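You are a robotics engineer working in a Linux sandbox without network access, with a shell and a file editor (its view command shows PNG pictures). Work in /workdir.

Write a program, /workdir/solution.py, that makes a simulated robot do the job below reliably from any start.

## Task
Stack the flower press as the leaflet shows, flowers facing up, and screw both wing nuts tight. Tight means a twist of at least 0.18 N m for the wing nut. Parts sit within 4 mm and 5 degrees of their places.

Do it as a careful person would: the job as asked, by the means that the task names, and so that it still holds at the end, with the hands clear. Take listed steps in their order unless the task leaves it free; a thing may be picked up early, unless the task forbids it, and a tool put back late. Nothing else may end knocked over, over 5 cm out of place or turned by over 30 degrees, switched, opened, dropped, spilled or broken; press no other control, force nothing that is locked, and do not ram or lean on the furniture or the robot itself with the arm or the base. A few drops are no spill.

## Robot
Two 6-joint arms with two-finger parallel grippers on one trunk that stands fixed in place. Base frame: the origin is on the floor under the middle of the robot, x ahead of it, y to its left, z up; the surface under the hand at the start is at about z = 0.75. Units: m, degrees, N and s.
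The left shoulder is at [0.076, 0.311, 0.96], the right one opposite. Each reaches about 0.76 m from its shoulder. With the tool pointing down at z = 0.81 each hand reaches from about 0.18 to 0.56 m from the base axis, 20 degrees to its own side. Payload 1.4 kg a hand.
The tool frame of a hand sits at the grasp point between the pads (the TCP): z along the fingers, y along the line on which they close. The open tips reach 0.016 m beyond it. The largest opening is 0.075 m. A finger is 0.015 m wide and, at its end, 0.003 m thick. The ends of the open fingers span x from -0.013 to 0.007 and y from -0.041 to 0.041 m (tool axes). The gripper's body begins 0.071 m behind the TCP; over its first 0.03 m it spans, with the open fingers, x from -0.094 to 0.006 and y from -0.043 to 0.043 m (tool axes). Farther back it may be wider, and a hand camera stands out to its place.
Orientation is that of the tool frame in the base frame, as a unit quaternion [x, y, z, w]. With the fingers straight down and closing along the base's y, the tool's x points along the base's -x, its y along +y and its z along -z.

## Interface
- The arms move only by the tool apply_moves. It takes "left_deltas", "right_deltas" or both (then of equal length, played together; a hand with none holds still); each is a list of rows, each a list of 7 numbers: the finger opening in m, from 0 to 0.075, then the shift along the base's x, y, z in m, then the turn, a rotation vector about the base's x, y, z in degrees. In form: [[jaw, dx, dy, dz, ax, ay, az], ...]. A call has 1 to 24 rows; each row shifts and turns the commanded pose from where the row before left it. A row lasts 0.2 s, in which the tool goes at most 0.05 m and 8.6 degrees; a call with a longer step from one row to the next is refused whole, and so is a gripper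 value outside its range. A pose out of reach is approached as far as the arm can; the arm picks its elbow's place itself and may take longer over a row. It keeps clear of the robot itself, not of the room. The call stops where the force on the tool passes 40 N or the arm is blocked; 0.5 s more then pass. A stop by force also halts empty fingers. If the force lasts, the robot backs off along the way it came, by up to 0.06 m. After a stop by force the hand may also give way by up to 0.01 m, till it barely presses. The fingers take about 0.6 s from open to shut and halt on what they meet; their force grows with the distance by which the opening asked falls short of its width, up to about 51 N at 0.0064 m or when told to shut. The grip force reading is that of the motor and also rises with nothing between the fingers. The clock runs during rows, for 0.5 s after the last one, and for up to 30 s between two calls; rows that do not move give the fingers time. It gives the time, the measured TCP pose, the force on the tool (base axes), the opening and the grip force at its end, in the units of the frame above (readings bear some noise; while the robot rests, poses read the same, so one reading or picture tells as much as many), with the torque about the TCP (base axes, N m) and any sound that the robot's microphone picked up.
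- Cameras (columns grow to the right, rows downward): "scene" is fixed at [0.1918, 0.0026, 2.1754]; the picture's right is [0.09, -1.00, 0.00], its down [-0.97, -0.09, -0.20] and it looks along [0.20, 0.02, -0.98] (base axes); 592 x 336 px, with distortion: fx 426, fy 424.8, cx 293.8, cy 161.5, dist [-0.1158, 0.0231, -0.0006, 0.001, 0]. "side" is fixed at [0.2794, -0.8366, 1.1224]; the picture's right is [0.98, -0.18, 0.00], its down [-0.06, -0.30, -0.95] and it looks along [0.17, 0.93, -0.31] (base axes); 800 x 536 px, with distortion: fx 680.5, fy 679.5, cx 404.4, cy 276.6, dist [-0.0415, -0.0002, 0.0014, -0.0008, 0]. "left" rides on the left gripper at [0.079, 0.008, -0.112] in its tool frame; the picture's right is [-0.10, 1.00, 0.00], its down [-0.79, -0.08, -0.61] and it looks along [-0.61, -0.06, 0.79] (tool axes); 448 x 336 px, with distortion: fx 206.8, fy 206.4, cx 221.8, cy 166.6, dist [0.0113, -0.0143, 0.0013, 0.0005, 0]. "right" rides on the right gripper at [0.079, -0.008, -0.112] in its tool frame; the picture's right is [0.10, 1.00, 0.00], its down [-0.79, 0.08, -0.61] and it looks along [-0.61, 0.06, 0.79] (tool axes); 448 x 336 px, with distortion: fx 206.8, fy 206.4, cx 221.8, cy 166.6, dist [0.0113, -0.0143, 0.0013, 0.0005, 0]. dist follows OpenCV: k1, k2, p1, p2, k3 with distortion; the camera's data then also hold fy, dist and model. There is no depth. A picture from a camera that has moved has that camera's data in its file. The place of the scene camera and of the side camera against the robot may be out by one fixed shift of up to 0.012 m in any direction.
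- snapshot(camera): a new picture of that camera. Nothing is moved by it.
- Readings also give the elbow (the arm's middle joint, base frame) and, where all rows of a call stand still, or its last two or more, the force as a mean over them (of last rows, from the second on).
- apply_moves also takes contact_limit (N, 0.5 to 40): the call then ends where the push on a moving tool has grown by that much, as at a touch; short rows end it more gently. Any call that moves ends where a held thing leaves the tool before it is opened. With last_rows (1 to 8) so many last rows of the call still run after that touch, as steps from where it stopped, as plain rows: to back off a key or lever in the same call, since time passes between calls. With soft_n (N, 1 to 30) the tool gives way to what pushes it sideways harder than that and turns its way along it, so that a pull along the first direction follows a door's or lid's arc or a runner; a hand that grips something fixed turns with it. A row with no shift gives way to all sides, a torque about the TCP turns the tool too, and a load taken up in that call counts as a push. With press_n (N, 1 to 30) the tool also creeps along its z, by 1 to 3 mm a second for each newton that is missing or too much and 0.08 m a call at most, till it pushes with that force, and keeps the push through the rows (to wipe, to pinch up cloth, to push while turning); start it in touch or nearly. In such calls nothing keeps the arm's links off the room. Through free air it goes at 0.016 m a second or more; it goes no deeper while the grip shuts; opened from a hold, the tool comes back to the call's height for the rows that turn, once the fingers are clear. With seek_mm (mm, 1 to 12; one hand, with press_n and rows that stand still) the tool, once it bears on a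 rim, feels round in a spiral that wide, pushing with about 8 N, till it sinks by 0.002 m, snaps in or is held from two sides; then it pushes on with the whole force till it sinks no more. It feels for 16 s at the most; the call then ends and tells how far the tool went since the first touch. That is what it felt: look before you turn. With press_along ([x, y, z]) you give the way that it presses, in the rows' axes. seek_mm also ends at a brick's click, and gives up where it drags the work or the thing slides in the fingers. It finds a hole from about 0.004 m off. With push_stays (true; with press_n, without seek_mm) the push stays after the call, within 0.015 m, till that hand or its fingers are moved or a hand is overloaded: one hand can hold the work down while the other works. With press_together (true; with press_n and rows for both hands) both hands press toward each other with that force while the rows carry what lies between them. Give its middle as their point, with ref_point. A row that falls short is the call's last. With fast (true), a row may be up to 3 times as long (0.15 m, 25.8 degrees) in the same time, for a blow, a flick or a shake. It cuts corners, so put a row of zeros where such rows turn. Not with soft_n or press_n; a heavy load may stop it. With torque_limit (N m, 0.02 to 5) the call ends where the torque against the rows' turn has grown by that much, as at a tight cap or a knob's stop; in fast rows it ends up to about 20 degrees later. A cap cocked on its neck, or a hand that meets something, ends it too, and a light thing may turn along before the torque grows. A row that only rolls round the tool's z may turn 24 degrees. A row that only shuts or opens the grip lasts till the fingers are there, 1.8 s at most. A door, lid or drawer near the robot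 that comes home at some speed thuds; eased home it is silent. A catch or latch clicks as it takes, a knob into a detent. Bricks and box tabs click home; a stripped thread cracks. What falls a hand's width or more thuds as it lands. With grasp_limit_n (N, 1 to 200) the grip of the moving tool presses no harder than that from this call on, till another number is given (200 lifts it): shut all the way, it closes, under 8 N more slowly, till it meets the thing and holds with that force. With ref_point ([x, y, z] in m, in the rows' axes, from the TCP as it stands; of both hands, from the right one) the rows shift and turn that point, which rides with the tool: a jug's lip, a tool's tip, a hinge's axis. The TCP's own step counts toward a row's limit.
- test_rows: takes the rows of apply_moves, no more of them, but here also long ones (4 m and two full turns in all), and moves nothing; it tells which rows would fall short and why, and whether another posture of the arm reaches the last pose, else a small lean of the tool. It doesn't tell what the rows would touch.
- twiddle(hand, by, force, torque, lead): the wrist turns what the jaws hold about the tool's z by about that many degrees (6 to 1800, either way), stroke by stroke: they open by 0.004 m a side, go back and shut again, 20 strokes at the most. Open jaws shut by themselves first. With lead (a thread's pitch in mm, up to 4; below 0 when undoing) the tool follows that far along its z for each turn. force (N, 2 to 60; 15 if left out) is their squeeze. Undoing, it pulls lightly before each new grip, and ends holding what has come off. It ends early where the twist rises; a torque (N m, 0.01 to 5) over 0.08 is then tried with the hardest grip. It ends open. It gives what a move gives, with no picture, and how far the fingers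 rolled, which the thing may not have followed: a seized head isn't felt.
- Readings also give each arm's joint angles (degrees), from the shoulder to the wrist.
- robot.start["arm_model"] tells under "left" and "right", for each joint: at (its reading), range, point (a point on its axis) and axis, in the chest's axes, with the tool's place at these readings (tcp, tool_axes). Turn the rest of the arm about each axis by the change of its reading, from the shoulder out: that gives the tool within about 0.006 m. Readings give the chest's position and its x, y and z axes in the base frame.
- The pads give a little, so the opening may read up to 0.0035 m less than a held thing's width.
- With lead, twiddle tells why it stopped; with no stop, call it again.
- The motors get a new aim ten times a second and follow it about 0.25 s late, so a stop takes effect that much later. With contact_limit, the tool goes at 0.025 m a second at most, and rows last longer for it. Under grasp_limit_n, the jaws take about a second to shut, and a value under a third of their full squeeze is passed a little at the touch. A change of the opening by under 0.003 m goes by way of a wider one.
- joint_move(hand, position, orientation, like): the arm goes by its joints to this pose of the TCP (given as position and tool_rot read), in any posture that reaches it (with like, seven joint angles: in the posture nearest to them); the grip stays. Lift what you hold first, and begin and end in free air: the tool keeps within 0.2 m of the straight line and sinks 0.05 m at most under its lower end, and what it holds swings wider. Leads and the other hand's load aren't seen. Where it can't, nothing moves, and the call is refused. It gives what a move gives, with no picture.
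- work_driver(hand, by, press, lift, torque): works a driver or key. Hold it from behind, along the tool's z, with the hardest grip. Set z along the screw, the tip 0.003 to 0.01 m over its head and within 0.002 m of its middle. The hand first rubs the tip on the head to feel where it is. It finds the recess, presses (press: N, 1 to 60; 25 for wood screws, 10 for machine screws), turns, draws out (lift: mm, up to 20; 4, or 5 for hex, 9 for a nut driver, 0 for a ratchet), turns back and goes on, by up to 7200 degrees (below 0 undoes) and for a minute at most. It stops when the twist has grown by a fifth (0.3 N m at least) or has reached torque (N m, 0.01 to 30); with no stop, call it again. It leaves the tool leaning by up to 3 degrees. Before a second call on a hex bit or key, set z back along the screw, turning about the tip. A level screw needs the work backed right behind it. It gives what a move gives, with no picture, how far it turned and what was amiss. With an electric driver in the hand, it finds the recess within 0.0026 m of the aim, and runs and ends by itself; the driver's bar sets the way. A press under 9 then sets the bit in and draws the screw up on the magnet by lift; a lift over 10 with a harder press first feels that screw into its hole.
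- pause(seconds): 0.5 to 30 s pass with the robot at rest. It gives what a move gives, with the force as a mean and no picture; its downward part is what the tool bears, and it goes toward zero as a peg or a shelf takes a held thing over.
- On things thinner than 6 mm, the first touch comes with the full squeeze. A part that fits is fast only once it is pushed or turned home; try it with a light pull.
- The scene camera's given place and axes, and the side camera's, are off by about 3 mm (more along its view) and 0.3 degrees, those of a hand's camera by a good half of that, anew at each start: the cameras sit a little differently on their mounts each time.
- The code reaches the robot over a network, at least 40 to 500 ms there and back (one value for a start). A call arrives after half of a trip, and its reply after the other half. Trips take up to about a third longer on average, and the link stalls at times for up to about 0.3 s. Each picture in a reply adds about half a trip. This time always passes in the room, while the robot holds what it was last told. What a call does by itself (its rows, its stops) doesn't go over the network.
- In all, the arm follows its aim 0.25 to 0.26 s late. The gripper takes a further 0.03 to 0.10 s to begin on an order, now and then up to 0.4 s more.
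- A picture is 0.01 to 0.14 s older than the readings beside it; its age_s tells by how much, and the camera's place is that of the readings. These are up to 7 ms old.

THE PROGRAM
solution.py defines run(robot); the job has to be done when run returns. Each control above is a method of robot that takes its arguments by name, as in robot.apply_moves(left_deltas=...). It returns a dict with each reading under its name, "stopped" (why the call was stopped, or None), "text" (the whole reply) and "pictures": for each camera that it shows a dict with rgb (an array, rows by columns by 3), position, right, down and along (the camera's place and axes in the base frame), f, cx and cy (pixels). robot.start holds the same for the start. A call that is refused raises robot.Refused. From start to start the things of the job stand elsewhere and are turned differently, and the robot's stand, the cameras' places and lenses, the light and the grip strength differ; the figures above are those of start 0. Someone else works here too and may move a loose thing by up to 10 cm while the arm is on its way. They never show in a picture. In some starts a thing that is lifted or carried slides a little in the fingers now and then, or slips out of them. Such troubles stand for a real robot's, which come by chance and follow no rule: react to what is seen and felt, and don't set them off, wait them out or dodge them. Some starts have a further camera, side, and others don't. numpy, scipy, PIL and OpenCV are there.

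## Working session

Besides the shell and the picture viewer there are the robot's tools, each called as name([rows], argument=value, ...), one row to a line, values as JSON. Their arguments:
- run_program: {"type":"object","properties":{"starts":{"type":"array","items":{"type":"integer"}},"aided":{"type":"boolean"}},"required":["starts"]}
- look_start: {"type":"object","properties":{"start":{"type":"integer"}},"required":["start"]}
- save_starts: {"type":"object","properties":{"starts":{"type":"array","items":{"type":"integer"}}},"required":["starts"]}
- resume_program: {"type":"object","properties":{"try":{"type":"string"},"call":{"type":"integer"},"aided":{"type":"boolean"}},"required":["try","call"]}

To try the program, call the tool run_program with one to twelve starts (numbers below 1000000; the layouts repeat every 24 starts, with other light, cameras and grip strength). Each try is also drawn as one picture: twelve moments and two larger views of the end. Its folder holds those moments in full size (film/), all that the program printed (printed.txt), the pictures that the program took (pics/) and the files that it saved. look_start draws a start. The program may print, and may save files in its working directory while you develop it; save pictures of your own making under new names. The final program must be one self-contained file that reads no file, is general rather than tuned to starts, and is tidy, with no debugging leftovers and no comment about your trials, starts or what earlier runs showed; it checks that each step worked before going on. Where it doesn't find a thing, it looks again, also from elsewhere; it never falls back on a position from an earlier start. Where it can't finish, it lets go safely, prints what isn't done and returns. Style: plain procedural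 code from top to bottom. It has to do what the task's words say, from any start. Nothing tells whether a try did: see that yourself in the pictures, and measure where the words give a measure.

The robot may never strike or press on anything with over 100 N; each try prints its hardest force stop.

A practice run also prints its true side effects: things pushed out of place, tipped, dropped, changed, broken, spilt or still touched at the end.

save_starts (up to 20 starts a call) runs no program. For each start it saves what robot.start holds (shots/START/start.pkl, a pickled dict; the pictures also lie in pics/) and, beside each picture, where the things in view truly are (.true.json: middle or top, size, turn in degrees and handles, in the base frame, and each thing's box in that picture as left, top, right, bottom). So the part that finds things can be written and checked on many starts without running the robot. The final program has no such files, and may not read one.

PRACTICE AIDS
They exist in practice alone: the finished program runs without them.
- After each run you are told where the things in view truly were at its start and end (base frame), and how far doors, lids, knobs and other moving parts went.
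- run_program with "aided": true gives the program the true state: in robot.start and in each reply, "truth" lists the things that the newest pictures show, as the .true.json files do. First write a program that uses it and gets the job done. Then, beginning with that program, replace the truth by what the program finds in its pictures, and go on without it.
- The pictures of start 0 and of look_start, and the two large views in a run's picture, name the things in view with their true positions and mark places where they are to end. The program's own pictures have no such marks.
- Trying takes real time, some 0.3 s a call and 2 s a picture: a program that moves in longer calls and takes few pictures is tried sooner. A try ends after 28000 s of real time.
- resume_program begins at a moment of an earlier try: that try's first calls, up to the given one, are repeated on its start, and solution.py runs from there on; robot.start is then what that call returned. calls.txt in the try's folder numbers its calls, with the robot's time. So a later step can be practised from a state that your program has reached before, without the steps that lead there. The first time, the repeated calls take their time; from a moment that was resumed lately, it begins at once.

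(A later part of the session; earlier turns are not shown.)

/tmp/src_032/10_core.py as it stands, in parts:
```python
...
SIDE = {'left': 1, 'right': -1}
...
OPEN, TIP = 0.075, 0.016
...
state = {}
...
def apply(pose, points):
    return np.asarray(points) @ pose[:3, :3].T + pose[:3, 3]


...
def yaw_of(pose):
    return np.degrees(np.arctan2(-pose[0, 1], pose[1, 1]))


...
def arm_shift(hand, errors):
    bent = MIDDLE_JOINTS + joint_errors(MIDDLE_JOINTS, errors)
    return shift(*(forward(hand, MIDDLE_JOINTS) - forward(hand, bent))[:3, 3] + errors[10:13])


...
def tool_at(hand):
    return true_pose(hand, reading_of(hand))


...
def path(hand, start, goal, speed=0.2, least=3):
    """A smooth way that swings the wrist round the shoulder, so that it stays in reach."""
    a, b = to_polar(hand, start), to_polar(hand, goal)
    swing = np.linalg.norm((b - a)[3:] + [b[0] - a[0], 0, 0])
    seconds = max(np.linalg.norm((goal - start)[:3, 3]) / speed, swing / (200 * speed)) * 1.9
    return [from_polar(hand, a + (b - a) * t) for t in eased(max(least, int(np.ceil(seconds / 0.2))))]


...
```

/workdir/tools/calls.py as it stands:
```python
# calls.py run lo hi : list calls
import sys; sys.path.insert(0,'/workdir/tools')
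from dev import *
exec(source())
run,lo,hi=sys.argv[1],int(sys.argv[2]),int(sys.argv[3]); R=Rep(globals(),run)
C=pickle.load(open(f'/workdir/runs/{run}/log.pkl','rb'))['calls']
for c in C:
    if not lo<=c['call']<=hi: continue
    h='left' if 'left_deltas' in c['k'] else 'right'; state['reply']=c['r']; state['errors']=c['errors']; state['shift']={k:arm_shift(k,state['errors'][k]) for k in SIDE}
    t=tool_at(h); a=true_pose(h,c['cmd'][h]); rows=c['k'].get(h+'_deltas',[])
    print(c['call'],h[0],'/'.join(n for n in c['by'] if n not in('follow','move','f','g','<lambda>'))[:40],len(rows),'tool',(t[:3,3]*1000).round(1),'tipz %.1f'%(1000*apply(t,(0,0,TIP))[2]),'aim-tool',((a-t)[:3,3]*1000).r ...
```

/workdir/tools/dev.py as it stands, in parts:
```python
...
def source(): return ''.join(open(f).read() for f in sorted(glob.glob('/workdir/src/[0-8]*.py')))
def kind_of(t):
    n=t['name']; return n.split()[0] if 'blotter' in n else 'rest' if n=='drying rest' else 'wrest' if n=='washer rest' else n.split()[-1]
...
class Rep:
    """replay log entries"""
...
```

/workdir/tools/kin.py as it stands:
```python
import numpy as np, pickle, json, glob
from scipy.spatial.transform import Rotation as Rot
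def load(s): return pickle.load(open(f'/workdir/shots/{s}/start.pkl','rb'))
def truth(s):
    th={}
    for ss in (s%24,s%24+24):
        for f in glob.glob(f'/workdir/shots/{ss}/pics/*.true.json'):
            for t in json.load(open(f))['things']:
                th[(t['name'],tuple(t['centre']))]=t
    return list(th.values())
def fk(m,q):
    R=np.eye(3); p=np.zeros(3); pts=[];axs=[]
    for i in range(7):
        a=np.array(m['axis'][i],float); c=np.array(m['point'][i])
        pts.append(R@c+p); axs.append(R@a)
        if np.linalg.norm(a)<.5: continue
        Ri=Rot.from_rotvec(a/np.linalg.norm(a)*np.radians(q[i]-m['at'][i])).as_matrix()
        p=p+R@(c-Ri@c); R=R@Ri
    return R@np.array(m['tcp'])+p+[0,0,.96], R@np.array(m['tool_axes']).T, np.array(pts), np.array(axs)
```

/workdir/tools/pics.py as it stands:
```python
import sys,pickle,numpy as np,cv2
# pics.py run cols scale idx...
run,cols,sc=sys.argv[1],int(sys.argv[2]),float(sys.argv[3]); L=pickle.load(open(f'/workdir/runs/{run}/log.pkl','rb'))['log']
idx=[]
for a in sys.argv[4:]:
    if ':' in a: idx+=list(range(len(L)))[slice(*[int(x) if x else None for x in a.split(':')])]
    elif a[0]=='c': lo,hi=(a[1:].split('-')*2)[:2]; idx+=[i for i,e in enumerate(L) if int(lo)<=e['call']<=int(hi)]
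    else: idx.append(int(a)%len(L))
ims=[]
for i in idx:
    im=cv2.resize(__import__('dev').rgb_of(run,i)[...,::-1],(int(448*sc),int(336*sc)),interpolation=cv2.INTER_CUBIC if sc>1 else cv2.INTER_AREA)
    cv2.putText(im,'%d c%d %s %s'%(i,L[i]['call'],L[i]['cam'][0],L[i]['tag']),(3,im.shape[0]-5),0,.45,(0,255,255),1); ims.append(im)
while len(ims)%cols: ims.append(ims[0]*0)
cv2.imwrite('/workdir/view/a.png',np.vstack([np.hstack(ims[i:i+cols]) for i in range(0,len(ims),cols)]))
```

```bash
cd /workdir && cat tools/joints.py | head -20; python3 tools/joints.py 032_start35 825 830; python3 tools/joints.py 032_start35 937 945
```

```text
import sys; sys.path.insert(0,'/workdir/tools')
from dev import *
exec(source())
run,lo,hi=sys.argv[1],int(sys.argv[2]),int(sys.argv[3]); R=Rep(globals(),run)
C=pickle.load(open(f'/workdir/runs/{run}/log.pkl','rb'))['calls']
for c in C:
    if not lo<=c['call']<=hi: continue
    h='left' if 'left_deltas' in c['k'] else 'right'; state['reply']=r=c['r']
    print(c['call'],h[0],'/'.join(n for n in c['by'] if n not in('follow','move','f','g','<lambda>'))[:24],len(c['k'].get(h+'_deltas',[])),'pos',(reading_of(h)[:3,3]*1000).round().astype(int),'cmd-',((c['cmd'][h]-reading_of(h))[:3,3]*1000).round().astype(int),'q',np.round(r[h+'_joint angles']).astype(int),'want',np.degrees(backward(h,c['cmd'][h])).round().astype(int),'F',r[h+'_wrist_force'],(r['stopped'] or '')[:20])
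825 l travel/put_down/fetch_nu 24 pos [301   8 868] cmd- [  0   0 -15] q [ 63  13   0 124  16 131  51] want [-63  15 126  12  41  51] F [0.6, -1.5, -0.8] 
826 l travel/put_down/fetch_nu 6 pos [301   9 857] cmd- [ 0  0 -4] q [ 63  14   0 126  12 131  51] want [-63  15 126  12  41  51] F [0.2, -0.3, 0.6] 
827 l touch_down/put_down/fetc 4 pos [301   9 857] cmd- [  0   0 -10] q [ 63  14   0 126  12 131  51] want [-63  16 126  10  41  51] F [0.3, -0.1, 0.5] 
828 l steer/trim/touch_down/pu 4 pos [301   9 857] cmd- [ -1  -1 -20] q [ 63  14   0 126  12 131  51] want [-63  18 127   8  41  51] F [-0.9, 0.1, 0.5] 
829 l touch_down/put_down/fetc 4 pos [301   9 857] cmd- [ -1  -1 -34] q [ 63  14   0 126  12 131  51] want [-63  20 128   5  41  51] F [0.4, 0.7, 0.4] 
830 l rise/recover/recover/run 6 pos [300  11 901] cmd- [  1  -3 -29] q [ 63   9   0 120  23 131  51] want [-63  13 123  17  41  51] F [0.8, 0.3, -2.1] 
937 l travel/put_down/fetch_nu 24 pos [306   5 871] cmd- [ -6   4 -18] q [ 62  13   0 123  15 129  49] want [-63  15 125  12  41  51] F [0.4, -1.6, -0.7] 
938 l travel/put_down/fetch_nu 8 pos [300   8 856] cmd- [ 1  0 -3] q [ 63  14   0 125  13 130  51] want [-63  15 125  12  41  51] F [-0.1, 0.0, 0.4] 
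939 l touch_down/put_down/fetc 4 pos [300   8 856] cmd- [ 1  0 -8] q [ 63  15   0 125  13 130  51] want [-63  16 126  11  41  51] F [1.0, 0.5, 0.5] 
940 l steer/trim/touch_down/pu 4 pos [300   8 856] cmd- [  2   1 -18] q [ 63  15   0 125  13 130  51] want [-63  17 127   8  41  51] F [0.2, 0.7, 0.6] 
941 l touch_down/put_down/fetc 4 pos [300   8 856] cmd- [  2   1 -32] q [ 63  15   0 125  13 130  51] want [-63  20 128   5  41  51] F [-0.5, -0.5, 0.5] 
942 l rise/recover/recover/run 6 pos [298  10 900] cmd- [  3  -1 -26] q [ 63   9   0 120  24 130  51] want [-63  13 123  17  41  51] F [-0.2, -0.7, -1.1] 
943 l travel/put_down/recover/ 24 pos [624  58 892] cmd- [  4   1 -86] q [ 18  66   0  28  53  61 -50] want [-18  67  46  34 -29 -50] F [-4.5, 0.9, -2.1] 
944 l travel/put_down/recover/ 6 pos [622  59 821] cmd- [  6  -1 -15] q [ 18  67   0  42  40  61 -50] want [-18  67  46  34 -29 -50] F [10.0, -3.7, -2.1] 
945 l touch_down/put_down/reco 4 pos [624  59 823] cmd- [  4   0 -23] q [ 18  66   0  44  38  61 -50] want [-18  68  47  33 -29 -50] F [2.0, -1.2, -0.6] 
```

```bash
cd /workdir && python3 tools/calls.py 032_start41 724 742 | cut -c1-22,46-200; python3 tools/calls.py 032_start41 770 800 | cut -c1-200 | awk 'NR>2'
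```

```text
724 r set_jaw/close_ono 1 tool [367.9 -78.1 816.6] tipz 800.6 aim-tool [-3.9 -2.2 -2. ] yaw 127.7 [-0.   0.1] w 0.0126 F [-0.6, -0.7, -0.6] 
725 r bear_on/stroke/sl 9 tool [366.7 -77.1 815. ] tipz 799.0 aim-tool [-19.7  -8.1 -25.6] yaw 127.8 [0.3 1.1] w 0.0126 F [-1.9, -1.0, 11.4] 
726 r stroke/screw_dow_ 23 tool [370.1 -79.2 816.5] tipz 800.5 aim-tool [-16.8 -14.  -27.1] yaw 123.9 [-0.6  0.9] w 0.0121 F [1.7, 1.0, 1.0] stopped in row 3 (right hand): the t
727 r bear_on/tighten/u 9 tool [367.4 -79.4 812.2] tipz 796.3 aim-tool [-43.1 -13.3 -53.9] yaw 124.0 [-0.2  1.5] w 0.0121 F [0.0, -1.3, 24.9] 
728 r tighten/screw_don 3 tool [367.4 -79.1 812.4] tipz 796.4 aim-tool [-41.3 -12.5 -54.1] yaw 121.5 [-0.2  1.6] w 0.0121 F [-0.7, -1.5, 25.8] 
729 r tighten/screw_don 3 tool [368.2 -79.1 812.5] tipz 796.5 aim-tool [-40.3 -11.3 -54.3] yaw 118.2 [-0.4  1.5] w 0.0121 F [-1.1, -0.3, 24.1] 
730 r tighten/screw_don 3 tool [368.1 -79.3 812.4] tipz 796.4 aim-tool [-38.5 -10.1 -54.3] yaw 114.3 [-0.6  1.2] w 0.0121 F [-0.3, -0.8, 25.1] 
731 r tighten/screw_don 3 tool [368.4 -79.  812.5] tipz 796.5 aim-tool [-37.   -9.5 -54.5] yaw 110.7 [-0.6  0.9] w 0.0121 F [0.6, -0.8, 25.1] 
732 r tighten/screw_don 3 tool [367.9 -79.5 812.1] tipz 796.1 aim-tool [-34.8  -8.1 -54.1] yaw 106.9 [-0.6  1. ] w 0.0121 F [0.1, 0.2, 24.7] 
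733 r tighten/screw_don 3 tool [368.3 -79.  812.3] tipz 796.3 aim-tool [-33.6  -7.9 -54.3] yaw 103.2 [-0.7  0.9] w 0.0122 F [1.2, -1.5, 26.0] 
734 r tighten/screw_don 3 tool [368.6 -79.1 812.2] tipz 796.2 aim-tool [-32.2  -7.1 -54.3] yaw 99.5 [-0.8  0.7] w 0.0122 F [0.0, -0.7, 26.0] 
735 r tighten/screw_don 3 tool [368.7 -79.2 812.1] tipz 796.1 aim-tool [-30.7  -6.5 -54.3] yaw 95.9 [-0.8  0.6] w 0.0123 F [-1.0, -0.4, 24.9] 
736 r tighten/screw_don 3 tool [368.4 -79.5 811.8] tipz 795.8 aim-tool [-28.8  -5.8 -54. ] yaw 91.4 [-0.7  0.4] w 0.0125 F [0.9, 0.9, 24.6] 
737 r tighten/screw_don 3 tool [368.7 -79.  811.8] tipz 795.8 aim-tool [-27.6  -6.  -54. ] yaw 87.4 [-0.4  0.4] w 0.0128 F [0.4, -0.7, 25.2] 
738 r tighten/screw_don 3 tool [368.7 -78.9 811.6] tipz 795.6 aim-tool [-26.2  -5.9 -53.9] yaw 83.0 [-0.3  0.1] w 0.0127 F [1.0, 0.2, 25.3] 
739 r tighten/screw_don 3 tool [368.8 -78.9 811.4] tipz 795.4 aim-tool [-25.   -5.9 -53.7] yaw 78.8 [-0.3 -0. ] w 0.0127 F [-0.4, 0.1, 24.0] 
740 r tighten/screw_don 3 tool [368.4 -79.8 810.6] tipz 794.6 aim-tool [-23.2  -5.  -52.9] yaw 74.4 [-0.2  0.3] w 0.0128 F [1.9, 2.4, 25.8] 
741 r tighten/screw_don 3 tool [369.1 -79.  810.9] tipz 794.9 aim-tool [-22.8  -6.  -53.3] yaw 70.3 [-0.2 -0. ] w 0.0127 F [-0.3, 0.6, 24.3] 
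742 r tighten/screw_don 3 tool [369.1 -79.1 810.6] tipz 794.6 aim-tool [-21.6  -6.1 -52.9] yaw 65.9 [ 0.4 -0. ] w 0.0123 F [0.3, -0.4, 25.0] 
772 r tighten/screw_down/run/run/<module>/_run 3 tool [364.7 -82.6 808.1] tipz 792.1 aim-tool [-35.7 -35.7 -48.7] yaw -52.4 [2.9 0. ] w 0.0123 F [2.5, 0.0, 25.7] 
773 r bear_on/release_nut/screw_down/run/run/< 9 tool [367.1 -79.7 812.4] tipz 796.4 aim-tool [-2.4 -2.9 -4.3] yaw -52.6 [2.8 1.1] w 0.0123 F [1.1, -2.2, 5.3] 
774 r set_jaw/release_nut/screw_down/run/run/< 1 tool [369.8 -77.5 813.4] tipz 797.5 aim-tool [-5.2 -5.1 -5.3] yaw -52.6 [2.6 1.9] w 0.0500 F [0.2, 0.7, -0.3] 
775 r take_nut/screw_down/run/run/<module>/_ru 24 tool [365.6 -78.5 833.2] tipz 817.2 aim-tool [2.6 1.  4.3] yaw 97.7 [0.6 0.4] w 0.0500 F [1.9, 0.6, -0.4] 
776 r take_nut/screw_down/run/run/<module>/_ru 8 tool [366.3 -77.3 833. ] tipz 817.0 aim-tool [ 1.9 -0.2  4.5] yaw 127.2 [0.7 0.6] w 0.0500 F [1.3, 1.0, 0.3] 
778 r take_nut/screw_down/run/run/<module> 24 tool [348.4 -84.7 836.1] tipz 820.1 aim-tool [18.   9.7  1.4] yaw 8.3 [0.9 0.5] w 0.0342 F [-1.6, -0.3, -0.1] 
779 r take_nut/screw_down/run/run/<module> 12 tool [363.7 -74.4 836.2] tipz 820.2 aim-tool [ 2.7 -0.6  1.3] yaw -23.1 [0.7 0.3] w 0.0342 F [-0.9, -0.8, 0.0] 
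780 r touch_down/take_nut/screw_down/run/run 4 tool [364.4 -74.  834.5] tipz 818.5 aim-tool [ 2. -1.  0.] yaw -23.2 [0.8 0.4] w 0.0342 F [-0.3, 0.6, 0.5] 
781 r steer/trim/touch_down/take_nut/screw_dow 4 tool [365.6 -74.7 830.9] tipz 814.9 aim-tool [ 2.5 -1.2  0.4] yaw -24.2 [ 0.4 -0. ] w 0.0342 F [0.2, -0.2, 0.1] 
782 r touch_down/take_nut/screw_down/run/run 4 tool [366.6 -74.3 818.4] tipz 802.4 aim-tool [ 1.4 -1.6 -1.1] yaw -24.3 [0.5 0. ] w 0.0342 F [-0.1, 0.6, -0.6] 
783 r touch_down/take_nut/screw_down/run/run 4 tool [365.4 -74.4 812.5] tipz 796.5 aim-tool [ 2.6 -1.4 -1.2] yaw -24.4 [ 0.5 -0. ] w 0.0342 F [0.5, 0.8, 0.4] 
784 r touch_down/take_nut/screw_down/run/run 4 tool [364.8 -73.4 810.8] tipz 794.8 aim-tool [ 3.2 -2.4 -5.5] yaw -24.2 [ 0.5 -0. ] w 0.0342 F [-0.8, -1.8, 2.6] 
785 r close_on/grasp/take_nut/screw_down/run 4 tool [363.3 -75.3 834.1] tipz 818.1 aim-tool [3.1 0.3 6.4] yaw -24.1 [ 0.5 -0.1] w 0.0301 F [0.0, 0.9, -1.5] 
786 r steer/trim/close_on/grasp/take_nut 4 tool [367.2 -73.8 837.9] tipz 821.9 aim-tool [ 1.7 -1.   3.8] yaw -23.9 [0.5 0.5] w 0.0301 F [-1.4, -1.2, -1.1] 
787 r steer/trim/close_on/grasp/take_nut 4 tool [367.  -73.9 839.2] tipz 823.2 aim-tool [ 1.3 -1.9  0.5] yaw -23.9 [0.3 0.2] w 0.0301 F [-2.4, -1.0, 0.4] 
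788 r steer/trim/close_on/grasp/take_nut 4 tool [365.9 -74.8 837.4] tipz 821.4 aim-tool [ 1.9 -1.8 -0.7] yaw -23.9 [0.2 0.1] w 0.0301 F [-0.3, -0.2, 0.6] 
789 r steer/trim/close_on/grasp/take_nut 4 tool [365.9 -75.  835.4] tipz 819.4 aim-tool [ 2.4 -1.8 -0.2] yaw -24.1 [-0.1  0. ] w 0.0301 F [0.0, -0.8, -0.7] 
790 r steer/close_on/grasp/take_nut/screw_down 4 tool [366.8 -75.3 818.7] tipz 802.7 aim-tool [ 2.  -1.4 -1.4] yaw -24.1 [-0.2 -0.1] w 0.0301 F [-1.2, 0.4, 1.0] 
791 r steer/trim/close_on/grasp/take_nut 4 tool [366.1 -75.1 816.2] tipz 800.2 aim-tool [ 2.4 -1.5 -0.7] yaw -24.1 [-0.2 -0.1] w 0.0301 F [0.1, -0.7, 0.1] 
792 r set_jaw/close_on/grasp/take_nut/screw_do 1 tool [364.8 -75.8 815.1] tipz 799.1 aim-tool [ 3.7 -0.7  0.5] yaw -24.1 [-0.3 -0.3] w 0.0124 F [-0.3, 0.1, 0.4] 
793 r bear_on/stroke/screw_down/run/run/<modul 9 tool [363.4 -75.4 813.1] tipz 797.1 aim-tool [ -6.4 -13.4 -24.7] yaw -23.7 [0.6 0. ] w 0.0124 F [2.7, 0.2, 11.8] 
794 r stroke/screw_down/run/run/<module>/_run_ 4 tool [361.4 -78.7 817.4] tipz 801.4 aim-tool [-10.  -13.5 -29.3] yaw -24.1 [ 0.6 -0.1] w 0.0125 F [-4.4, -3.5, 1.3] stopped in row 2 (right hand): the 
795 r bear_on/tighten/screw_down/run/run/<modu 9 tool [362.2 -80.7 810.9] tipz 794.9 aim-tool [-22.4 -28.8 -49.7] yaw -24.0 [ 0.6 -1. ] w 0.0125 F [-0.6, 0.8, 25.5] 
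796 r tighten/screw_down/run/run/<module>/_run 3 tool [362.8 -80.2 810.8] tipz 794.8 aim-tool [-24.4 -30.3 -49.6] yaw -25.9 [ 0.7 -1. ] w 0.0128 F [-1.8, 0.0, 25.2] 
797 r tighten/screw_down/run/run/<module>/_run 3 tool [361.3 -80.6 809.8] tipz 793.8 aim-tool [-24.4 -30.9 -48.5] yaw -29.6 [ 0.8 -1.3] w 0.0128 F [1.3, 0.0, 23.9] 
798 r tighten/screw_down/run/run/<module>/_run 3 tool [361.6 -80.4 809.4] tipz 793.4 aim-tool [-26.2 -32.1 -48.1] yaw -33.5 [ 0.8 -1.8] w 0.0129 F [0.1, -0.2, 24.9] 
799 r tighten/screw_down/run/run/<module>/_run 3 tool [361.7 -80.3 809.1] tipz 793.1 aim-tool [-27.9 -33.  -47.7] yaw -37.7 [ 1.3 -1.6] w 0.0128 F [1.1, -0.2, 25.0] 
800 r tighten/screw_down/run/run/<module>/_run 3 tool [361.7 -80.2 808.9] tipz 792.9 aim-tool [-29.6 -33.9 -47.4] yaw -42.0 [ 1.5 -1.3] w 0.0126 F [0.3, -0.4, 24.5] 
```

```bash
cd /workdir && grep -c SOUND runs/032_start41/say.txt; python3 tools/calls.py 032_start41 801 843 | cut -c1-175 | grep -v "steer/trim"; python3 tools/pics.py 032_start41 4 0.7 c700-900
```

```text
0
801 r tighten/screw_down/run/run/<module>/_run 3 tool [361.3 -79.4 808.1] tipz 792.1 aim-tool [-30.9 -35.6 -46.5] yaw -46.6 [ 1.5 -1.4] w 0.0124 F [0.7, 0.8, 23.4] 
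802 r tighten/screw_down/run/run/<module>/_run 3 tool [361.6 -79.9 807.6] tipz 791.6 aim-tool [-32.9 -35.9 -46. ] yaw -49.7 [ 1.5 -1.2] w 0.0123 F [-0.1, -0.7, 25.0] 
803 r tighten/screw_down/run/run/<module>/_run 3 tool [361.4 -79.4 807.5] tipz 791.6 aim-tool [-34.5 -37.2 -45.9] yaw -52.7 [ 1.7 -1.4] w 0.0123 F [-0.4, -0.5, 23.5] 
804 r bear_on/release_nut/screw_down/run/run/< 9 tool [363.7 -76.3 811.8] tipz 795.8 aim-tool [-2.3 -3.1 -4.2] yaw -52.6 [ 1.5 -0.7] w 0.0123 F [-4.8, -3.9, 1.7] 
805 r set_jaw/release_nut/screw_down/run/run/< 1 tool [363.7 -76.5 812.8] tipz 796.8 aim-tool [-2.3 -2.9 -5.2] yaw -52.6 [ 1.4 -0.6] w 0.0499 F [1.1, -0.3, 1.0] 
806 r take_nut/screw_down/run/run/<module>/_ru 24 tool [370.1 -75.4 831.5] tipz 815.5 aim-tool [-2.1 -0.8  6. ] yaw 97.6 [-0.4  0.4] w 0.0499 F [4.2, 2.7, -0.3] 
807 r take_nut/screw_down/run/run/<module>/_ru 8 tool [371.  -74.4 830.7] tipz 814.7 aim-tool [-3.1 -1.8  6.8] yaw 126.8 [-0.1  0.5] w 0.0499 F [-0.4, -0.3, 0.0] 
809 r close_on/grasp/take_nut/screw_down/run 24 tool [356.8 -96.9 835.4] tipz 819.4 aim-tool [ 8.  19.7  5.1] yaw 79.7 [0.1 0.1] w 0.0304 F [-0.1, 0.7, -0.1] 
810 r close_on/grasp/take_nut/screw_down/run 24 tool [360.8 -76.8 837. ] tipz 821.0 aim-tool [ 4.1 -0.4  3.5] yaw -15.0 [0.1 0.2] w 0.0304 F [-1.4, -0.1, 0.9] 
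811 r close_on/grasp/take_nut/screw_down/run 13 tool [367.6 -74.8 836.7] tipz 820.7 aim-tool [-2.8 -2.4  3.8] yaw -23.9 [-0.   0.2] w 0.0304 F [-0.4, -0.8, -0.6] 
813 r steer/close_on/grasp/take_nut/screw_down 4 tool [366.  -75.8 822.1] tipz 806.1 aim-tool [-3.1 -3.7  1.1] yaw -24.2 [0.3 0.7] w 0.0304 F [-0.4, -0.3, 0.6] 
815 r set_jaw/close_on/grasp/take_nut/screw_do 1 tool [363.8 -77.6 815.2] tipz 799.2 aim-tool [-1.9 -3.1  3.6] yaw -24.1 [-0.1 -0.2] w 0.0127 F [-0.6, -0.3, 1.2] 
816 r bear_on/stroke/screw_down/run/run/<modul 9 tool [363.7 -78.1 813.2] tipz 797.2 aim-tool [ -7.9 -12.4 -24.4] yaw -24.0 [-0.1 -0.7] w 0.0127 F [-2.0, -1.3, 13.2] 
817 r stroke/screw_down/run/run/<module>/_run_ 4 tool [363.1 -79.  816.2] tipz 800.2 aim-tool [-12.7 -15.3 -27.8] yaw -24.2 [-0.2 -0.6] w 0.0128 F [-1.1, -1.0, 0.1] stopped in
818 r bear_on/tighten/screw_down/run/run/<modu 9 tool [362.9 -80.2 811.7] tipz 795.7 aim-tool [-18.8 -28.4 -52.6] yaw -24.1 [ 0.1 -1.1] w 0.0128 F [-0.4, -0.7, 24.8] 
819 r tighten/screw_down/run/run/<module>/_run 3 tool [362.2 -80.8 810.6] tipz 794.6 aim-tool [-19.4 -29.  -51.4] yaw -26.2 [ 0.2 -1.7] w 0.0130 F [0.2, -0.3, 24.0] 
820 r tighten/screw_down/run/run/<module>/_run 3 tool [362.  -81.6 810.1] tipz 794.1 aim-tool [-20.6 -29.5 -50.8] yaw -29.8 [ 0.4 -1.9] w 0.0130 F [0.1, 0.5, 24.8] 
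821 r tighten/screw_down/run/run/<module>/_run 3 tool [362.4 -81.1 810. ] tipz 794.0 aim-tool [-22.5 -31.2 -50.6] yaw -34.1 [ 0.5 -1.7] w 0.0127 F [-0.5, -0.1, 24.8] 
822 r tighten/screw_down/run/run/<module>/_run 3 tool [362.7 -80.8 809.7] tipz 793.7 aim-tool [-24.4 -32.7 -50.2] yaw -38.2 [ 0.9 -1.7] w 0.0127 F [-0.8, -1.1, 24.7] 
823 r tighten/screw_down/run/run/<module>/_run 3 tool [362.7 -80.9 809.5] tipz 793.5 aim-tool [-26.1 -33.8 -49.9] yaw -42.1 [ 0.9 -1.5] w 0.0124 F [0.0, 1.1, 24.5] 
824 r tighten/screw_down/run/run/<module>/_run 3 tool [363.2 -80.8 809.4] tipz 793.4 aim-tool [-28.3 -35.  -49.7] yaw -46.3 [ 1.  -1.6] w 0.0121 F [-0.2, -0.5, 24.8] 
825 r tighten/screw_down/run/run/<module>/_run 3 tool [362.8 -81.  808.7] tipz 792.7 aim-tool [-29.7 -36.  -48.8] yaw -49.3 [ 1.1 -1.7] w 0.0121 F [0.9, 0.7, 25.3] 
826 r tighten/screw_down/run/run/<module>/_run 3 tool [362.9 -81.8 807.9] tipz 791.9 aim-tool [-31.7 -36.2 -47.9] yaw -52.4 [ 1.6 -1.7] w 0.0122 F [0.4, -0.3, 23.5] 
827 r bear_on/release_nut/screw_down/run/run/< 9 tool [365.2 -78.7 812. ] tipz 796.0 aim-tool [-2.3 -3.2 -4.1] yaw -52.9 [ 1.4 -1.1] w 0.0121 F [-1.6, -1.5, 2.9] 
828 r set_jaw/release_nut/screw_down/run/run/< 1 tool [365.  -79.1 811.5] tipz 795.5 aim-tool [-2.1 -2.8 -3.6] yaw -52.8 [ 1.5 -1. ] w 0.0502 F [-0.6, -0.6, 1.0] 
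829 r take_nut/screw_down/run/run/<module>/_ru 24 tool [366.5 -78.6 833.2] tipz 817.2 aim-tool [-0.1  0.1  4.3] yaw 97.3 [-0.4  0.4] w 0.0502 F [2.9, 3.0, -0.5] 
830 r take_nut/screw_down/run/run/<module>/_ru 8 tool [368.3 -78.4 833.5] tipz 817.5 aim-tool [-2.  -0.1  4. ] yaw 126.3 [0.1 0.3] w 0.0502 F [3.5, 2.3, -0.6] 
832 r take_nut/screw_down/run/run/<module> 15 tool [365.8 -79.5 836.1] tipz 820.1 aim-tool [-2.  -1.7  1.4] yaw 65.8 [ 0.5 -0.1] w 0.0340 F [-1.2, 0.9, 0.6] 
833 r touch_down/take_nut/screw_down/run/run 4 tool [365.4 -79.3 835. ] tipz 819.0 aim-tool [-1.6 -1.9 -0.5] yaw 65.8 [ 0.5 -0.1] w 0.0340 F [-0.7, -0.5, 0.2] 
835 r touch_down/take_nut/screw_down/run/run 4 tool [364.2 -80.9 819. ] tipz 803.0 aim-tool [-1.6 -1.8 -2.1] yaw 65.8 [0.3 0. ] w 0.0340 F [-0.7, 0.2, 1.1] 
836 r touch_down/take_nut/screw_down/run/run 4 tool [364.7 -80.  812.4] tipz 796.4 aim-tool [-2.1 -2.7 -1.6] yaw 65.8 [ 0.4 -0. ] w 0.0340 F [-0.2, 0.6, 0.8] 
837 r touch_down/take_nut/screw_down/run/run 4 tool [364.3 -80.9 810.9] tipz 794.9 aim-tool [-1.6 -1.8 -6.1] yaw 65.7 [0.3 0. ] w 0.0344 F [0.3, 0.2, 4.3] 
838 r close_on/grasp/take_nut/screw_down/run 4 tool [363.5 -80.8 834.5] tipz 818.5 aim-tool [ 0.3 -0.3  6. ] yaw 65.8 [-0.2  0.3] w 0.0303 F [0.2, -0.7, -1.0] 
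839 r steer/close_on/grasp/take_nut/screw_down 4 tool [365.8 -79.8 824.8] tipz 808.8 aim-tool [-1.6 -1.7 -1.3] yaw 65.9 [ 0.5 -0.4] w 0.0303 F [0.7, -0.1, 0.4] 
841 r set_jaw/close_on/grasp/take_nut/screw_do 1 tool [364.  -81.6 816.7] tipz 800.7 aim-tool [-1.3 -1.   0.1] yaw 65.8 [ 0.  -0.4] w 0.0127 F [1.0, 0.1, 3.5] 
842 r bear_on/stroke/screw_down/run/run/<modul 9 tool [364.1 -81.2 815.1] tipz 799.1 aim-tool [ -9.5  -2.5 -24.4] yaw 65.8 [ 0.2 -0.1] w 0.0127 F [-0.8, 0.0, 4.2] 
843 r stroke/screw_down/run/run/<module>/_run_ 15 tool [366.6 -82.3 816.9] tipz 800.9 aim-tool [-16.6 -14.3 -26.7] yaw 63.8 [-0.1 -0.4] w 0.0127 F [2.5, 0.9, 0.6] stopped in r
```

View /workdir/view/a.png

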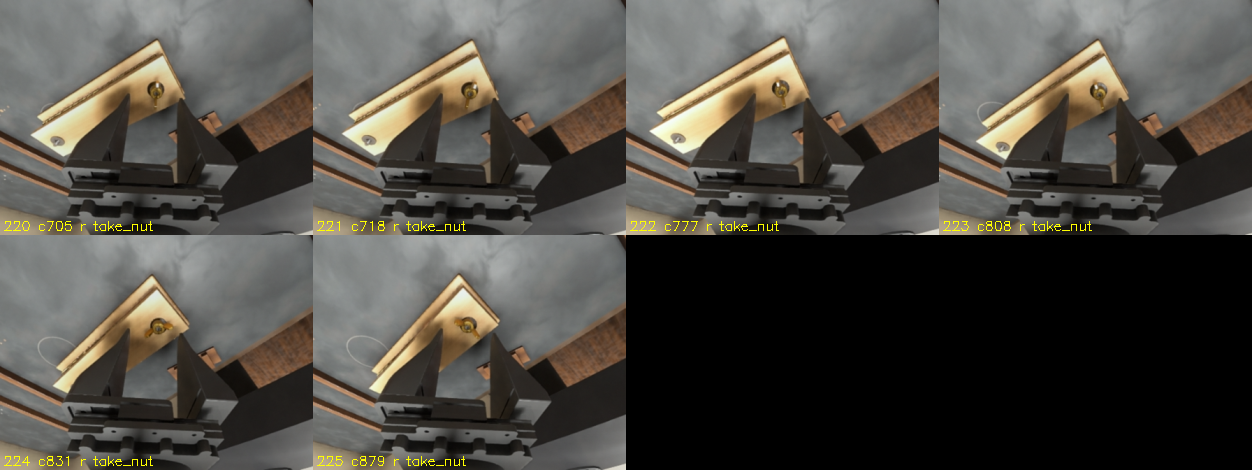

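```bash
cd /workdir && cat > tools/tq.py <<'EOF'
import sys; sys.path.insert(0,'/workdir/tools')
from dev import *
exec(source())
for run in sys.argv[1:]:
    R=Rep(globals(),run); D=pickle.load(open(f'/workdir/runs/{run}/log.pkl','rb')); C=D['calls']
    ev=[]; cur=None
    for c in C:
        k='tighten' in c['by']
        h='left' if 'left_deltas' in c['k'] else 'right'
        if k and not cur: cur=[c['call'],h,[],[],[],[]]; ev.append(cur)
        if not k: cur=None; continue
        state['reply']=c['r']; state['errors']=c['errors']; state['shift']={k:arm_shift(k,state['errors'][k]) for k in SIDE}
        cur[2].append(c['r'][h+'_moment'][2]); cur[3].append(c['r'][h+'_width']); cur[4].append(tool_at(h)); cur[5].append(c['r'][h+'_gripper_force'])
    for c,h,M,W,T,G in ev[:6]:
        def tr(e):
            n=min((t for t in e['truth'] if kind_of(t)=='nut'),key=lambda t:np.linalg.norm(T[0][:2,3]-t['centre'][:2])); b=[t for t in e['truth'] if kind_of(t)=='base']
            return n['yaw'],b and b[0]['yaw']
        E=[e for e in D['log'] if e['truth'] and e['tag']=='take_nut' and np.linalg.norm(T[0][:2,3]-np.array(e['pic']['position'][:2]))<.13]
        a=[e for e in E if e['call']<c][-1]; b=[e for e in E if e['call']>c]
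        print(run[4:],c,h[0],'yaw %.0f>%.0f'%(yaw_of(T[0]),yaw_of(T[-1])),tr(a),b and tr(b[0]),'g%.0f'%G[0],'tip %.0f>%.0f'%tuple(1e3*apply(t,(0,0,TIP))[2] for t in(T[0],T[-1])),'w %.1f-%.1f'%(1e3*min(W),1e3*max(W)),' '.join('%d'%(100*m) for m in M))
EOF
python3 tools/tq.py 032_start{31,33,35,36,39,40,41} 030_start4 029_start1 029_start2
```

```text
start31 791 r yaw 100>-62 (-49.0, 96.0) (142.0, 93.0) g55 tip 793>790 w 12.2-12.8 -3 7 11 11 14 14 12 12 12 10 14 23 18 18 20 20 17 22 19 14 15 14 10 14 7 11 14 11 11 11 10 12 16 14 10 12 16 15 17 19 20 25
start31 854 r yaw -37>-60 (142.0, 93.0) (143.0, 95.0) g55 tip 793>792 w 12.0-12.9 -4 17 13 7 3 10 44 49
start31 876 r yaw -36>-59 (143.0, 95.0) (146.0, 98.0) g55 tip 795>793 w 11.8-12.6 0 28 15 6 3 7 31 51
start31 899 r yaw -36>-58 (146.0, 98.0) (149.0, 101.0) g55 tip 795>793 w 11.6-12.6 -3 21 18 6 6 18 53 75
start31 1097 l yaw 41>-29 (55.0, 101.0) (-9.0, 99.0) g55 tip 796>796 w 12.0-12.8 0 14 17 22 22 21 13 14 9 18 23 27 26 31 33 34 47 42 48 50
start31 1137 r yaw -30>-58 (149.0, 101.0) [] g55 tip 795>793 w 11.7-12.5 1 30 28 22 14 12 6 27 52 66
start33 677 r yaw -63>-64 (105.0, -93.0) (-77.0, -93.0) g55 tip 794>794 w 12.7-12.7 3 12
start33 690 r yaw 112>-63 (-77.0, -93.0) (108.0, -93.0) g55 tip 794>792 w 11.9-12.6 2 14 14 17 20 26 26 27 30 38 40 42 25 23 22 26 24 12 8 12 12 8 15 10 12 11 11 13 12 14 11 20 10 18 17 16 18 16 14 17 15 18 14 23 19 19
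start33 749 r yaw 107>70 (108.0, -93.0) (88.0, -95.0) g55 tip 794>794 w 12.3-12.6 1 16 2 10 11 15 17 23 20 26 65 76
start33 1002 l yaw 41>-36 (-121.0, -91.0) (165.0, -92.0) g55 tip 795>794 w 12.0-12.6 -2 8 13 10 21 17 19 12 8 6 19 22 26 25 30 36 39 42 47 49 46 52
start33 1047 r yaw 90>68 (92.0, -91.0) [] g55 tip 795>795 w 12.0-12.6 -2 24 19 10 7 15 53 72
start33 1076 l yaw -12>-43 (165.0, -92.0) [] g55 tip 793>792 w 11.8-12.7 0 25 20 21 15 8 11 22 45 53
start35 779 r yaw 122>51 (-46.0, 90.0) [] g60 tip 798>796 w 12.1-12.8 2 15 16 19 22 23 21 18 7 7 22 24 30 31 33 38 40 46 49 52
start36 853 r yaw -53>-61 (108.0, -98.0) (-78.0, -98.0) g60 tip 794>794 w 12.0-12.0 4 10 16 21
start36 869 r yaw 101>-62 (-78.0, -98.0) (136.0, -96.0) g60 tip 793>791 w 12.0-12.6 2 18 16 16 11 6 5 20 26 30 32 35 37 41 47 46 47 30 27 30 34 14 9 6 7 9 13 12 12 11 11 11 12 10 10 12 14 11 12 14 13 14
start36 931 r yaw -43>-61 (136.0, -96.0) (139.0, -93.0) g60 tip 794>793 w 11.9-12.7 2 24 19 11 6 11 18
start36 952 r yaw -42>-60 (139.0, -93.0) (143.0, -89.0) g60 tip 795>794 w 11.8-12.5 -1 14 15 9 12 14 35
start36 973 r yaw -43>-58 (143.0, -89.0) (145.0, -87.0) g60 tip 796>794 w 11.8-12.5 -3 24 13 14 16 27 60
start36 994 r yaw -36>-54 (145.0, -87.0) [] g60 tip 794>792 w 12.1-12.6 -2 13 10 12 19 35 66
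start39 780 r yaw 112>41 (108.0, -99.0) (62.0, -97.0) g58 tip 798>796 w 12.0-12.9 6 24 20 27 30 34 34 37 39 36 30 28 22 9 8 10 33 36 51 52
start39 1028 l yaw 51>-20 (67.0, -99.0) (2.0, -98.0) g58 tip 793>792 w 12.0-12.7 -1 12 19 16 17 19 15 9 7 17 23 22 27 30 54 41 46 43 48 51
start39 1070 r yaw 66>32 (62.0, -97.0) [] g58 tip 798>797 w 11.6-12.7 2 27 28 24 22 14 14 12 31 47 50
start39 1105 l yaw 6>-25 (2.0, -98.0) [] g58 tip 793>792 w 11.8-12.7 1 25 28 26 22 13 10 21 44 54
start40 904 l yaw 36>-34 (-118.0, 69.0) (168.0, 68.0) g54 tip 795>794 w 12.0-12.7 -7 10 12 7 6 8 22 19 22 23 23 27 35 36 34 37 44 45 49 56
start40 1167 l yaw 78>1 (-98.0, 69.0) (-161.0, 69.0) g54 tip 793>793 w 12.2-13.0 -2 15 17 16 18 12 9 2 4 15 25 22 28 32 31 31 36 40 40 45 48 53
start40 1205 l yaw -6>-37 (172.0, 72.0) [] g54 tip 796>794 w 12.2-12.6 4 8 20 10 8 2 15 41 50 48
start40 1232 l yaw 18>-8 (-161.0, 69.0) [] g54 tip 796>795 w 11.9-12.7 -2 16 17 12 7 3 17 43 59
start41 727 r yaw 124>-52 (114.0, 71.0) (-33.0, 70.0) g52 tip 796>792 w 12.1-12.8 6 20 20 23 26 27 30 38 34 30 28 21 20 16 12 4 7 16 31 21 22 6 10 13 9 16 10 6 12 12 8 13 17 16 21 16 18 15 17 16 16 17 19 23 21 18
start41 795 r yaw -24>-53 (-33.0, 70.0) (-32.0, 75.0) g52 tip 795>792 w 12.3-12.9 2 16 19 15 15 6 3 5 15
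start41 818 r yaw -24>-52 (-32.0, 75.0) (64.0, 82.0) g52 tip 796>792 w 12.1-13.0 4 21 21 10 8 5 4 19 23
start41 844 r yaw 64>-53 (64.0, 82.0) (6.0, 86.0) g52 tip 797>792 w 12.1-12.7 0 10 13 9 6 4 0 3 18 23 15 18 18 18 25 20 13 14 11 8 11 12 15 11 13 16 13 14 12 19 19
start41 895 r yaw 3>-53 (6.0, 86.0) (-2.0, 87.0) g52 tip 796>792 w 11.9-12.0 2 20 34 36 28 23 12 11 12 14 14 16 14 17 21 21
start41 926 r yaw -5>-53 (-2.0, 87.0) (19.0, 89.0) g52 tip 797>792 w 12.0-12.5 2 32 35 39 35 28 26 28 28 35 34 16 14 10
start4 792 r yaw 74>7 (105.0, -95.0) (29.0, -95.0) g56 tip 796>796 w 12.0-12.7 -5 8 0 3 7 14 17 17 20 20 23 22 28 27 35 36 37 38 44
start4 1028 r yaw 118>58 (-55.0, -88.0) [] g56 tip 796>796 w 12.0-12.6 -5 6 12 12 10 9 5 6 16 19 21 25 25 32 35 40 42
start4 1069 r yaw 41>15 (39.0, -84.0) [] g56 tip 797>797 w 11.8-12.5 0 17 17 11 5 8 27 47 52
start2 779 r yaw -53>-58 (112.0, -103.0) (-70.0, -102.0) g57 tip 794>793 w 12.5-12.5 9 6 13 15
start2 798 r yaw 118>43 (-70.0, -102.0) (-117.0, -100.0) g58 tip 792>791 w 12.1-12.9 4 1 18 17 19 22 24 28 30 35 32 31 25 24 19 13 10 18 38 41 41 50
```

```bash
cd /workdir && grep -h SOUND runs/*/say.txt | cut -c1-200 | head; sed -n '700,703p' runs/032_start33/calls.txt | cut -c1-400; python3 tools/calls.py 032_start33 696 712 | cut -c1-14,46-200; python3 - <<'EOF'
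import pickle
D=pickle.load(open('/workdir/runs/032_start33/log.pkl','rb'))
for c in D['calls']:
    if 697<=c['call']<=712: print(c['call'],c['r']['right_moment'],c['r']['right_gripper_force'],c['r']['right_joint angles'])
print(list(c['r'].keys()))
e=[e for e in D['log'] if e['call']>735][0]; print([t for t in e['truth'] if 'nut' in t['name'] or 'washer' in t['name']])
EOF
```

```text
[1244 3084s] SOUND heard: thud, thud
700 1380.1 s apply_moves
701 1381.3 s apply_moves
702 1382.5 s apply_moves
703 1383.7 s apply_moves
696 r tighten/n 3 tool [ 439.8 -121.7  811.1] tipz 795.1 aim-tool [-40.8  -5.8 -64.1] yaw 91.3 [-0.3 -0.6] w 0.0120 F [0.2, -0.8, 25.6] 
697 r tighten/n 3 tool [ 440.  -121.7  811.1] tipz 795.1 aim-tool [-39.   -5.4 -64.2] yaw 87.6 [-0.7 -0.5] w 0.0120 F [-0.1, -1.0, 24.8] 
698 r tighten/n 3 tool [ 440.  -121.7  811.1] tipz 795.1 aim-tool [-37.   -5.  -64.3] yaw 84.1 [-0.6 -0.7] w 0.0120 F [1.1, -0.6, 26.0] 
699 r tighten/n 3 tool [ 440.5 -121.7  811.4] tipz 795.4 aim-tool [-35.7  -4.7 -64.6] yaw 80.4 [-0.8 -0.8] w 0.0122 F [-2.4, -1.2, 26.1] 
700 r tighten/n 3 tool [ 440.1 -121.9  811.1] tipz 795.1 aim-tool [-33.5  -4.3 -64.5] yaw 76.7 [-0.7 -1. ] w 0.0123 F [1.3, -0.2, 25.6] 
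701 r tighten/n 3 tool [ 440.3 -121.8  811.3] tipz 795.3 aim-tool [-31.9  -4.3 -64.7] yaw 72.8 [-0.4 -1.1] w 0.0123 F [0.6, -0.1, 26.1] 
702 r tighten/n 3 tool [ 440.  -121.9  810.8] tipz 794.8 aim-tool [-30.   -4.1 -64.3] yaw 67.9 [-0.4 -1.1] w 0.0125 F [0.5, -0.4, 29.8] 
703 r tighten/n 3 tool [ 439.5 -122.3  810.4] tipz 794.4 aim-tool [-27.9  -3.8 -64. ] yaw 63.9 [-0.2 -1.2] w 0.0125 F [1.1, 0.1, 24.6] 
704 r tighten/n 3 tool [ 440.1 -121.9  810.8] tipz 794.8 aim-tool [-26.9  -4.4 -64.4] yaw 59.8 [-0.  -1.3] w 0.0125 F [1.6, -0.6, 30.3] 
705 r tighten/n 3 tool [ 440.2 -122.   810.7] tipz 794.7 aim-tool [-25.7  -4.6 -64.4] yaw 55.8 [ 0.  -1.4] w 0.0126 F [0.6, 0.1, 30.3] 
706 r tighten/n 3 tool [ 440.  -122.1  810.6] tipz 794.6 aim-tool [-24.2  -4.9 -64.3] yaw 51.7 [ 0.3 -1.1] w 0.0126 F [1.3, -0.2, 30.7] 
707 r tighten/n 3 tool [ 440.1 -122.1  810.6] tipz 794.6 aim-tool [-23.1  -5.3 -64.4] yaw 47.0 [ 0.5 -1. ] w 0.0126 F [-0.1, -0.4, 25.3] 
708 r tighten/n 3 tool [ 439.8 -122.2  810.4] tipz 794.4 aim-tool [-21.7  -5.8 -64.1] yaw 42.6 [ 0.8 -1. ] w 0.0126 F [0.0, 0.2, 25.5] 
709 r tighten/n 3 tool [ 440.  -122.1  810.5] tipz 794.5 aim-tool [-21.   -6.5 -64.3] yaw 38.8 [ 0.7 -1. ] w 0.0126 F [0.4, -0.4, 25.7] 
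710 r tighten/n 3 tool [ 439.  -123.   809.8] tipz 793.8 aim-tool [-19.1  -6.3 -63.6] yaw 34.9 [ 0.7 -0.9] w 0.0126 F [1.3, 0.3, 26.0] 
711 r tighten/n 3 tool [ 440.4 -122.4  810.5] tipz 794.5 aim-tool [-19.8  -7.7 -64.3] yaw 31.0 [ 0.9 -1. ] w 0.0125 F [-0.8, -0.3, 24.6] 
712 r tighten/n 3 tool [ 439.6 -122.9  810. ] tipz 794.0 aim-tool [-18.4  -8.1 -63.7] yaw 27.2 [ 1. -1.] w 0.0125 F [1.4, 0.0, 25.3] 
697 [-0.07, 0.22, 0.27] 54.7 [30.6, 44.7, 0.0, 81.9, 52.6, 89.7, -58.8]
698 [-0.1, 0.25, 0.3] 55.3 [30.4, 45.1, 0.0, 81.2, 52.9, 89.8, -55.4]
699 [0.07, 0.0, 0.38] 54.8 [30.2, 45.8, 0.0, 79.9, 53.6, 90.0, -52.0]
700 [-0.08, 0.28, 0.4] 55.0 [30.0, 46.0, 0.0, 79.6, 53.5, 90.1, -48.4]
701 [-0.11, 0.27, 0.42] 54.8 [29.7, 46.4, 0.0, 78.8, 53.8, 90.0, -44.8]
702 [-0.04, 0.26, 0.25] 55.2 [29.3, 46.9, 0.0, 78.1, 54.0, 90.0, -40.3]
703 [-0.04, 0.16, 0.23] 55.0 [29.0, 47.1, 0.0, 77.7, 54.1, 90.0, -36.6]
704 [0.05, 0.22, 0.22] 55.3 [28.7, 47.5, 0.0, 76.9, 54.4, 90.1, -32.8]
705 [0.03, 0.23, 0.26] 54.7 [28.3, 47.8, 0.0, 76.2, 54.7, 90.1, -29.1]
706 [0.06, 0.27, 0.24] 55.3 [27.8, 48.0, 0.0, 75.9, 54.7, 89.8, -25.5]
707 [0.01, 0.17, 0.12] 54.8 [27.4, 48.3, 0.0, 75.4, 54.9, 89.8, -21.3]
708 [0.04, 0.13, 0.08] 54.3 [27.0, 48.3, 0.0, 75.3, 54.8, 89.7, -17.3]
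709 [0.07, 0.12, 0.12] 54.6 [26.7, 48.5, 0.0, 74.9, 55.1, 89.8, -13.8]
710 [0.03, 0.15, 0.12] 55.0 [26.3, 48.5, 0.0, 75.2, 54.9, 89.8, -10.3]
711 [0.0, -0.02, 0.08] 55.8 [25.9, 48.6, 0.0, 74.8, 54.9, 89.8, -6.9]
712 [-0.04, 0.13, 0.15] 55.3 [25.6, 48.4, 0.0, 75.1, 54.8, 89.9, -3.4]
['stopped', 't', 'left_position', 'left_tool_rot', 'left_wrist_force', 'left_moment', 'left_width', 'left_gripper_force', 'left_joint angles', 'left_elbow', 'right_position', 'right_tool_rot', 'right_wrist_force', 'right_moment', 'right_width', 'right_gripper_force', 'right_joint angles', 'right_elbow', "left joints allow a turn about the tool's z of", 'chest position', 'chest axes']
[{'name': 'washer', 'centre': [0.447, 0.048, 0.796], 'size': [0.02, 0.02, 0.002], 'yaw': 153.0, 'tilt': 0, 'foot_top_z': [0.795, 0.796]}, {'name': 'washer', 'centre': [0.437, -0.121, 0.795], 'size': [0.02, 0.02, 0.002], 'yaw': 5.0, 'tilt': 0, 'foot_top_z': [0.795, 0.796]}, {'name': 'wing nut', 'centre': [0.437, -0.122, 0.805], 'size': [0.033, 0.014, 0.017], 'yaw': 108.0, 'tilt': 0, 'foot_top_z': [0.796, 0.813]}, {'name': 'wing nut', 'centre': [0.611, 0.042, 0.758], 'size': [0.033, 0.014, 0.017], 'yaw': -155.0, 'tilt': 0, 'foot_top_z': [0.75, 0.767]}, {'name': 'washer rest', 'centre': [0.311, 0.025, 0.756], 'size': [0.09, 0.036, 0.013], 'yaw': -89.0, 'tilt': 0, 'foot_top_z': [0.75, 0.763]}]
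```

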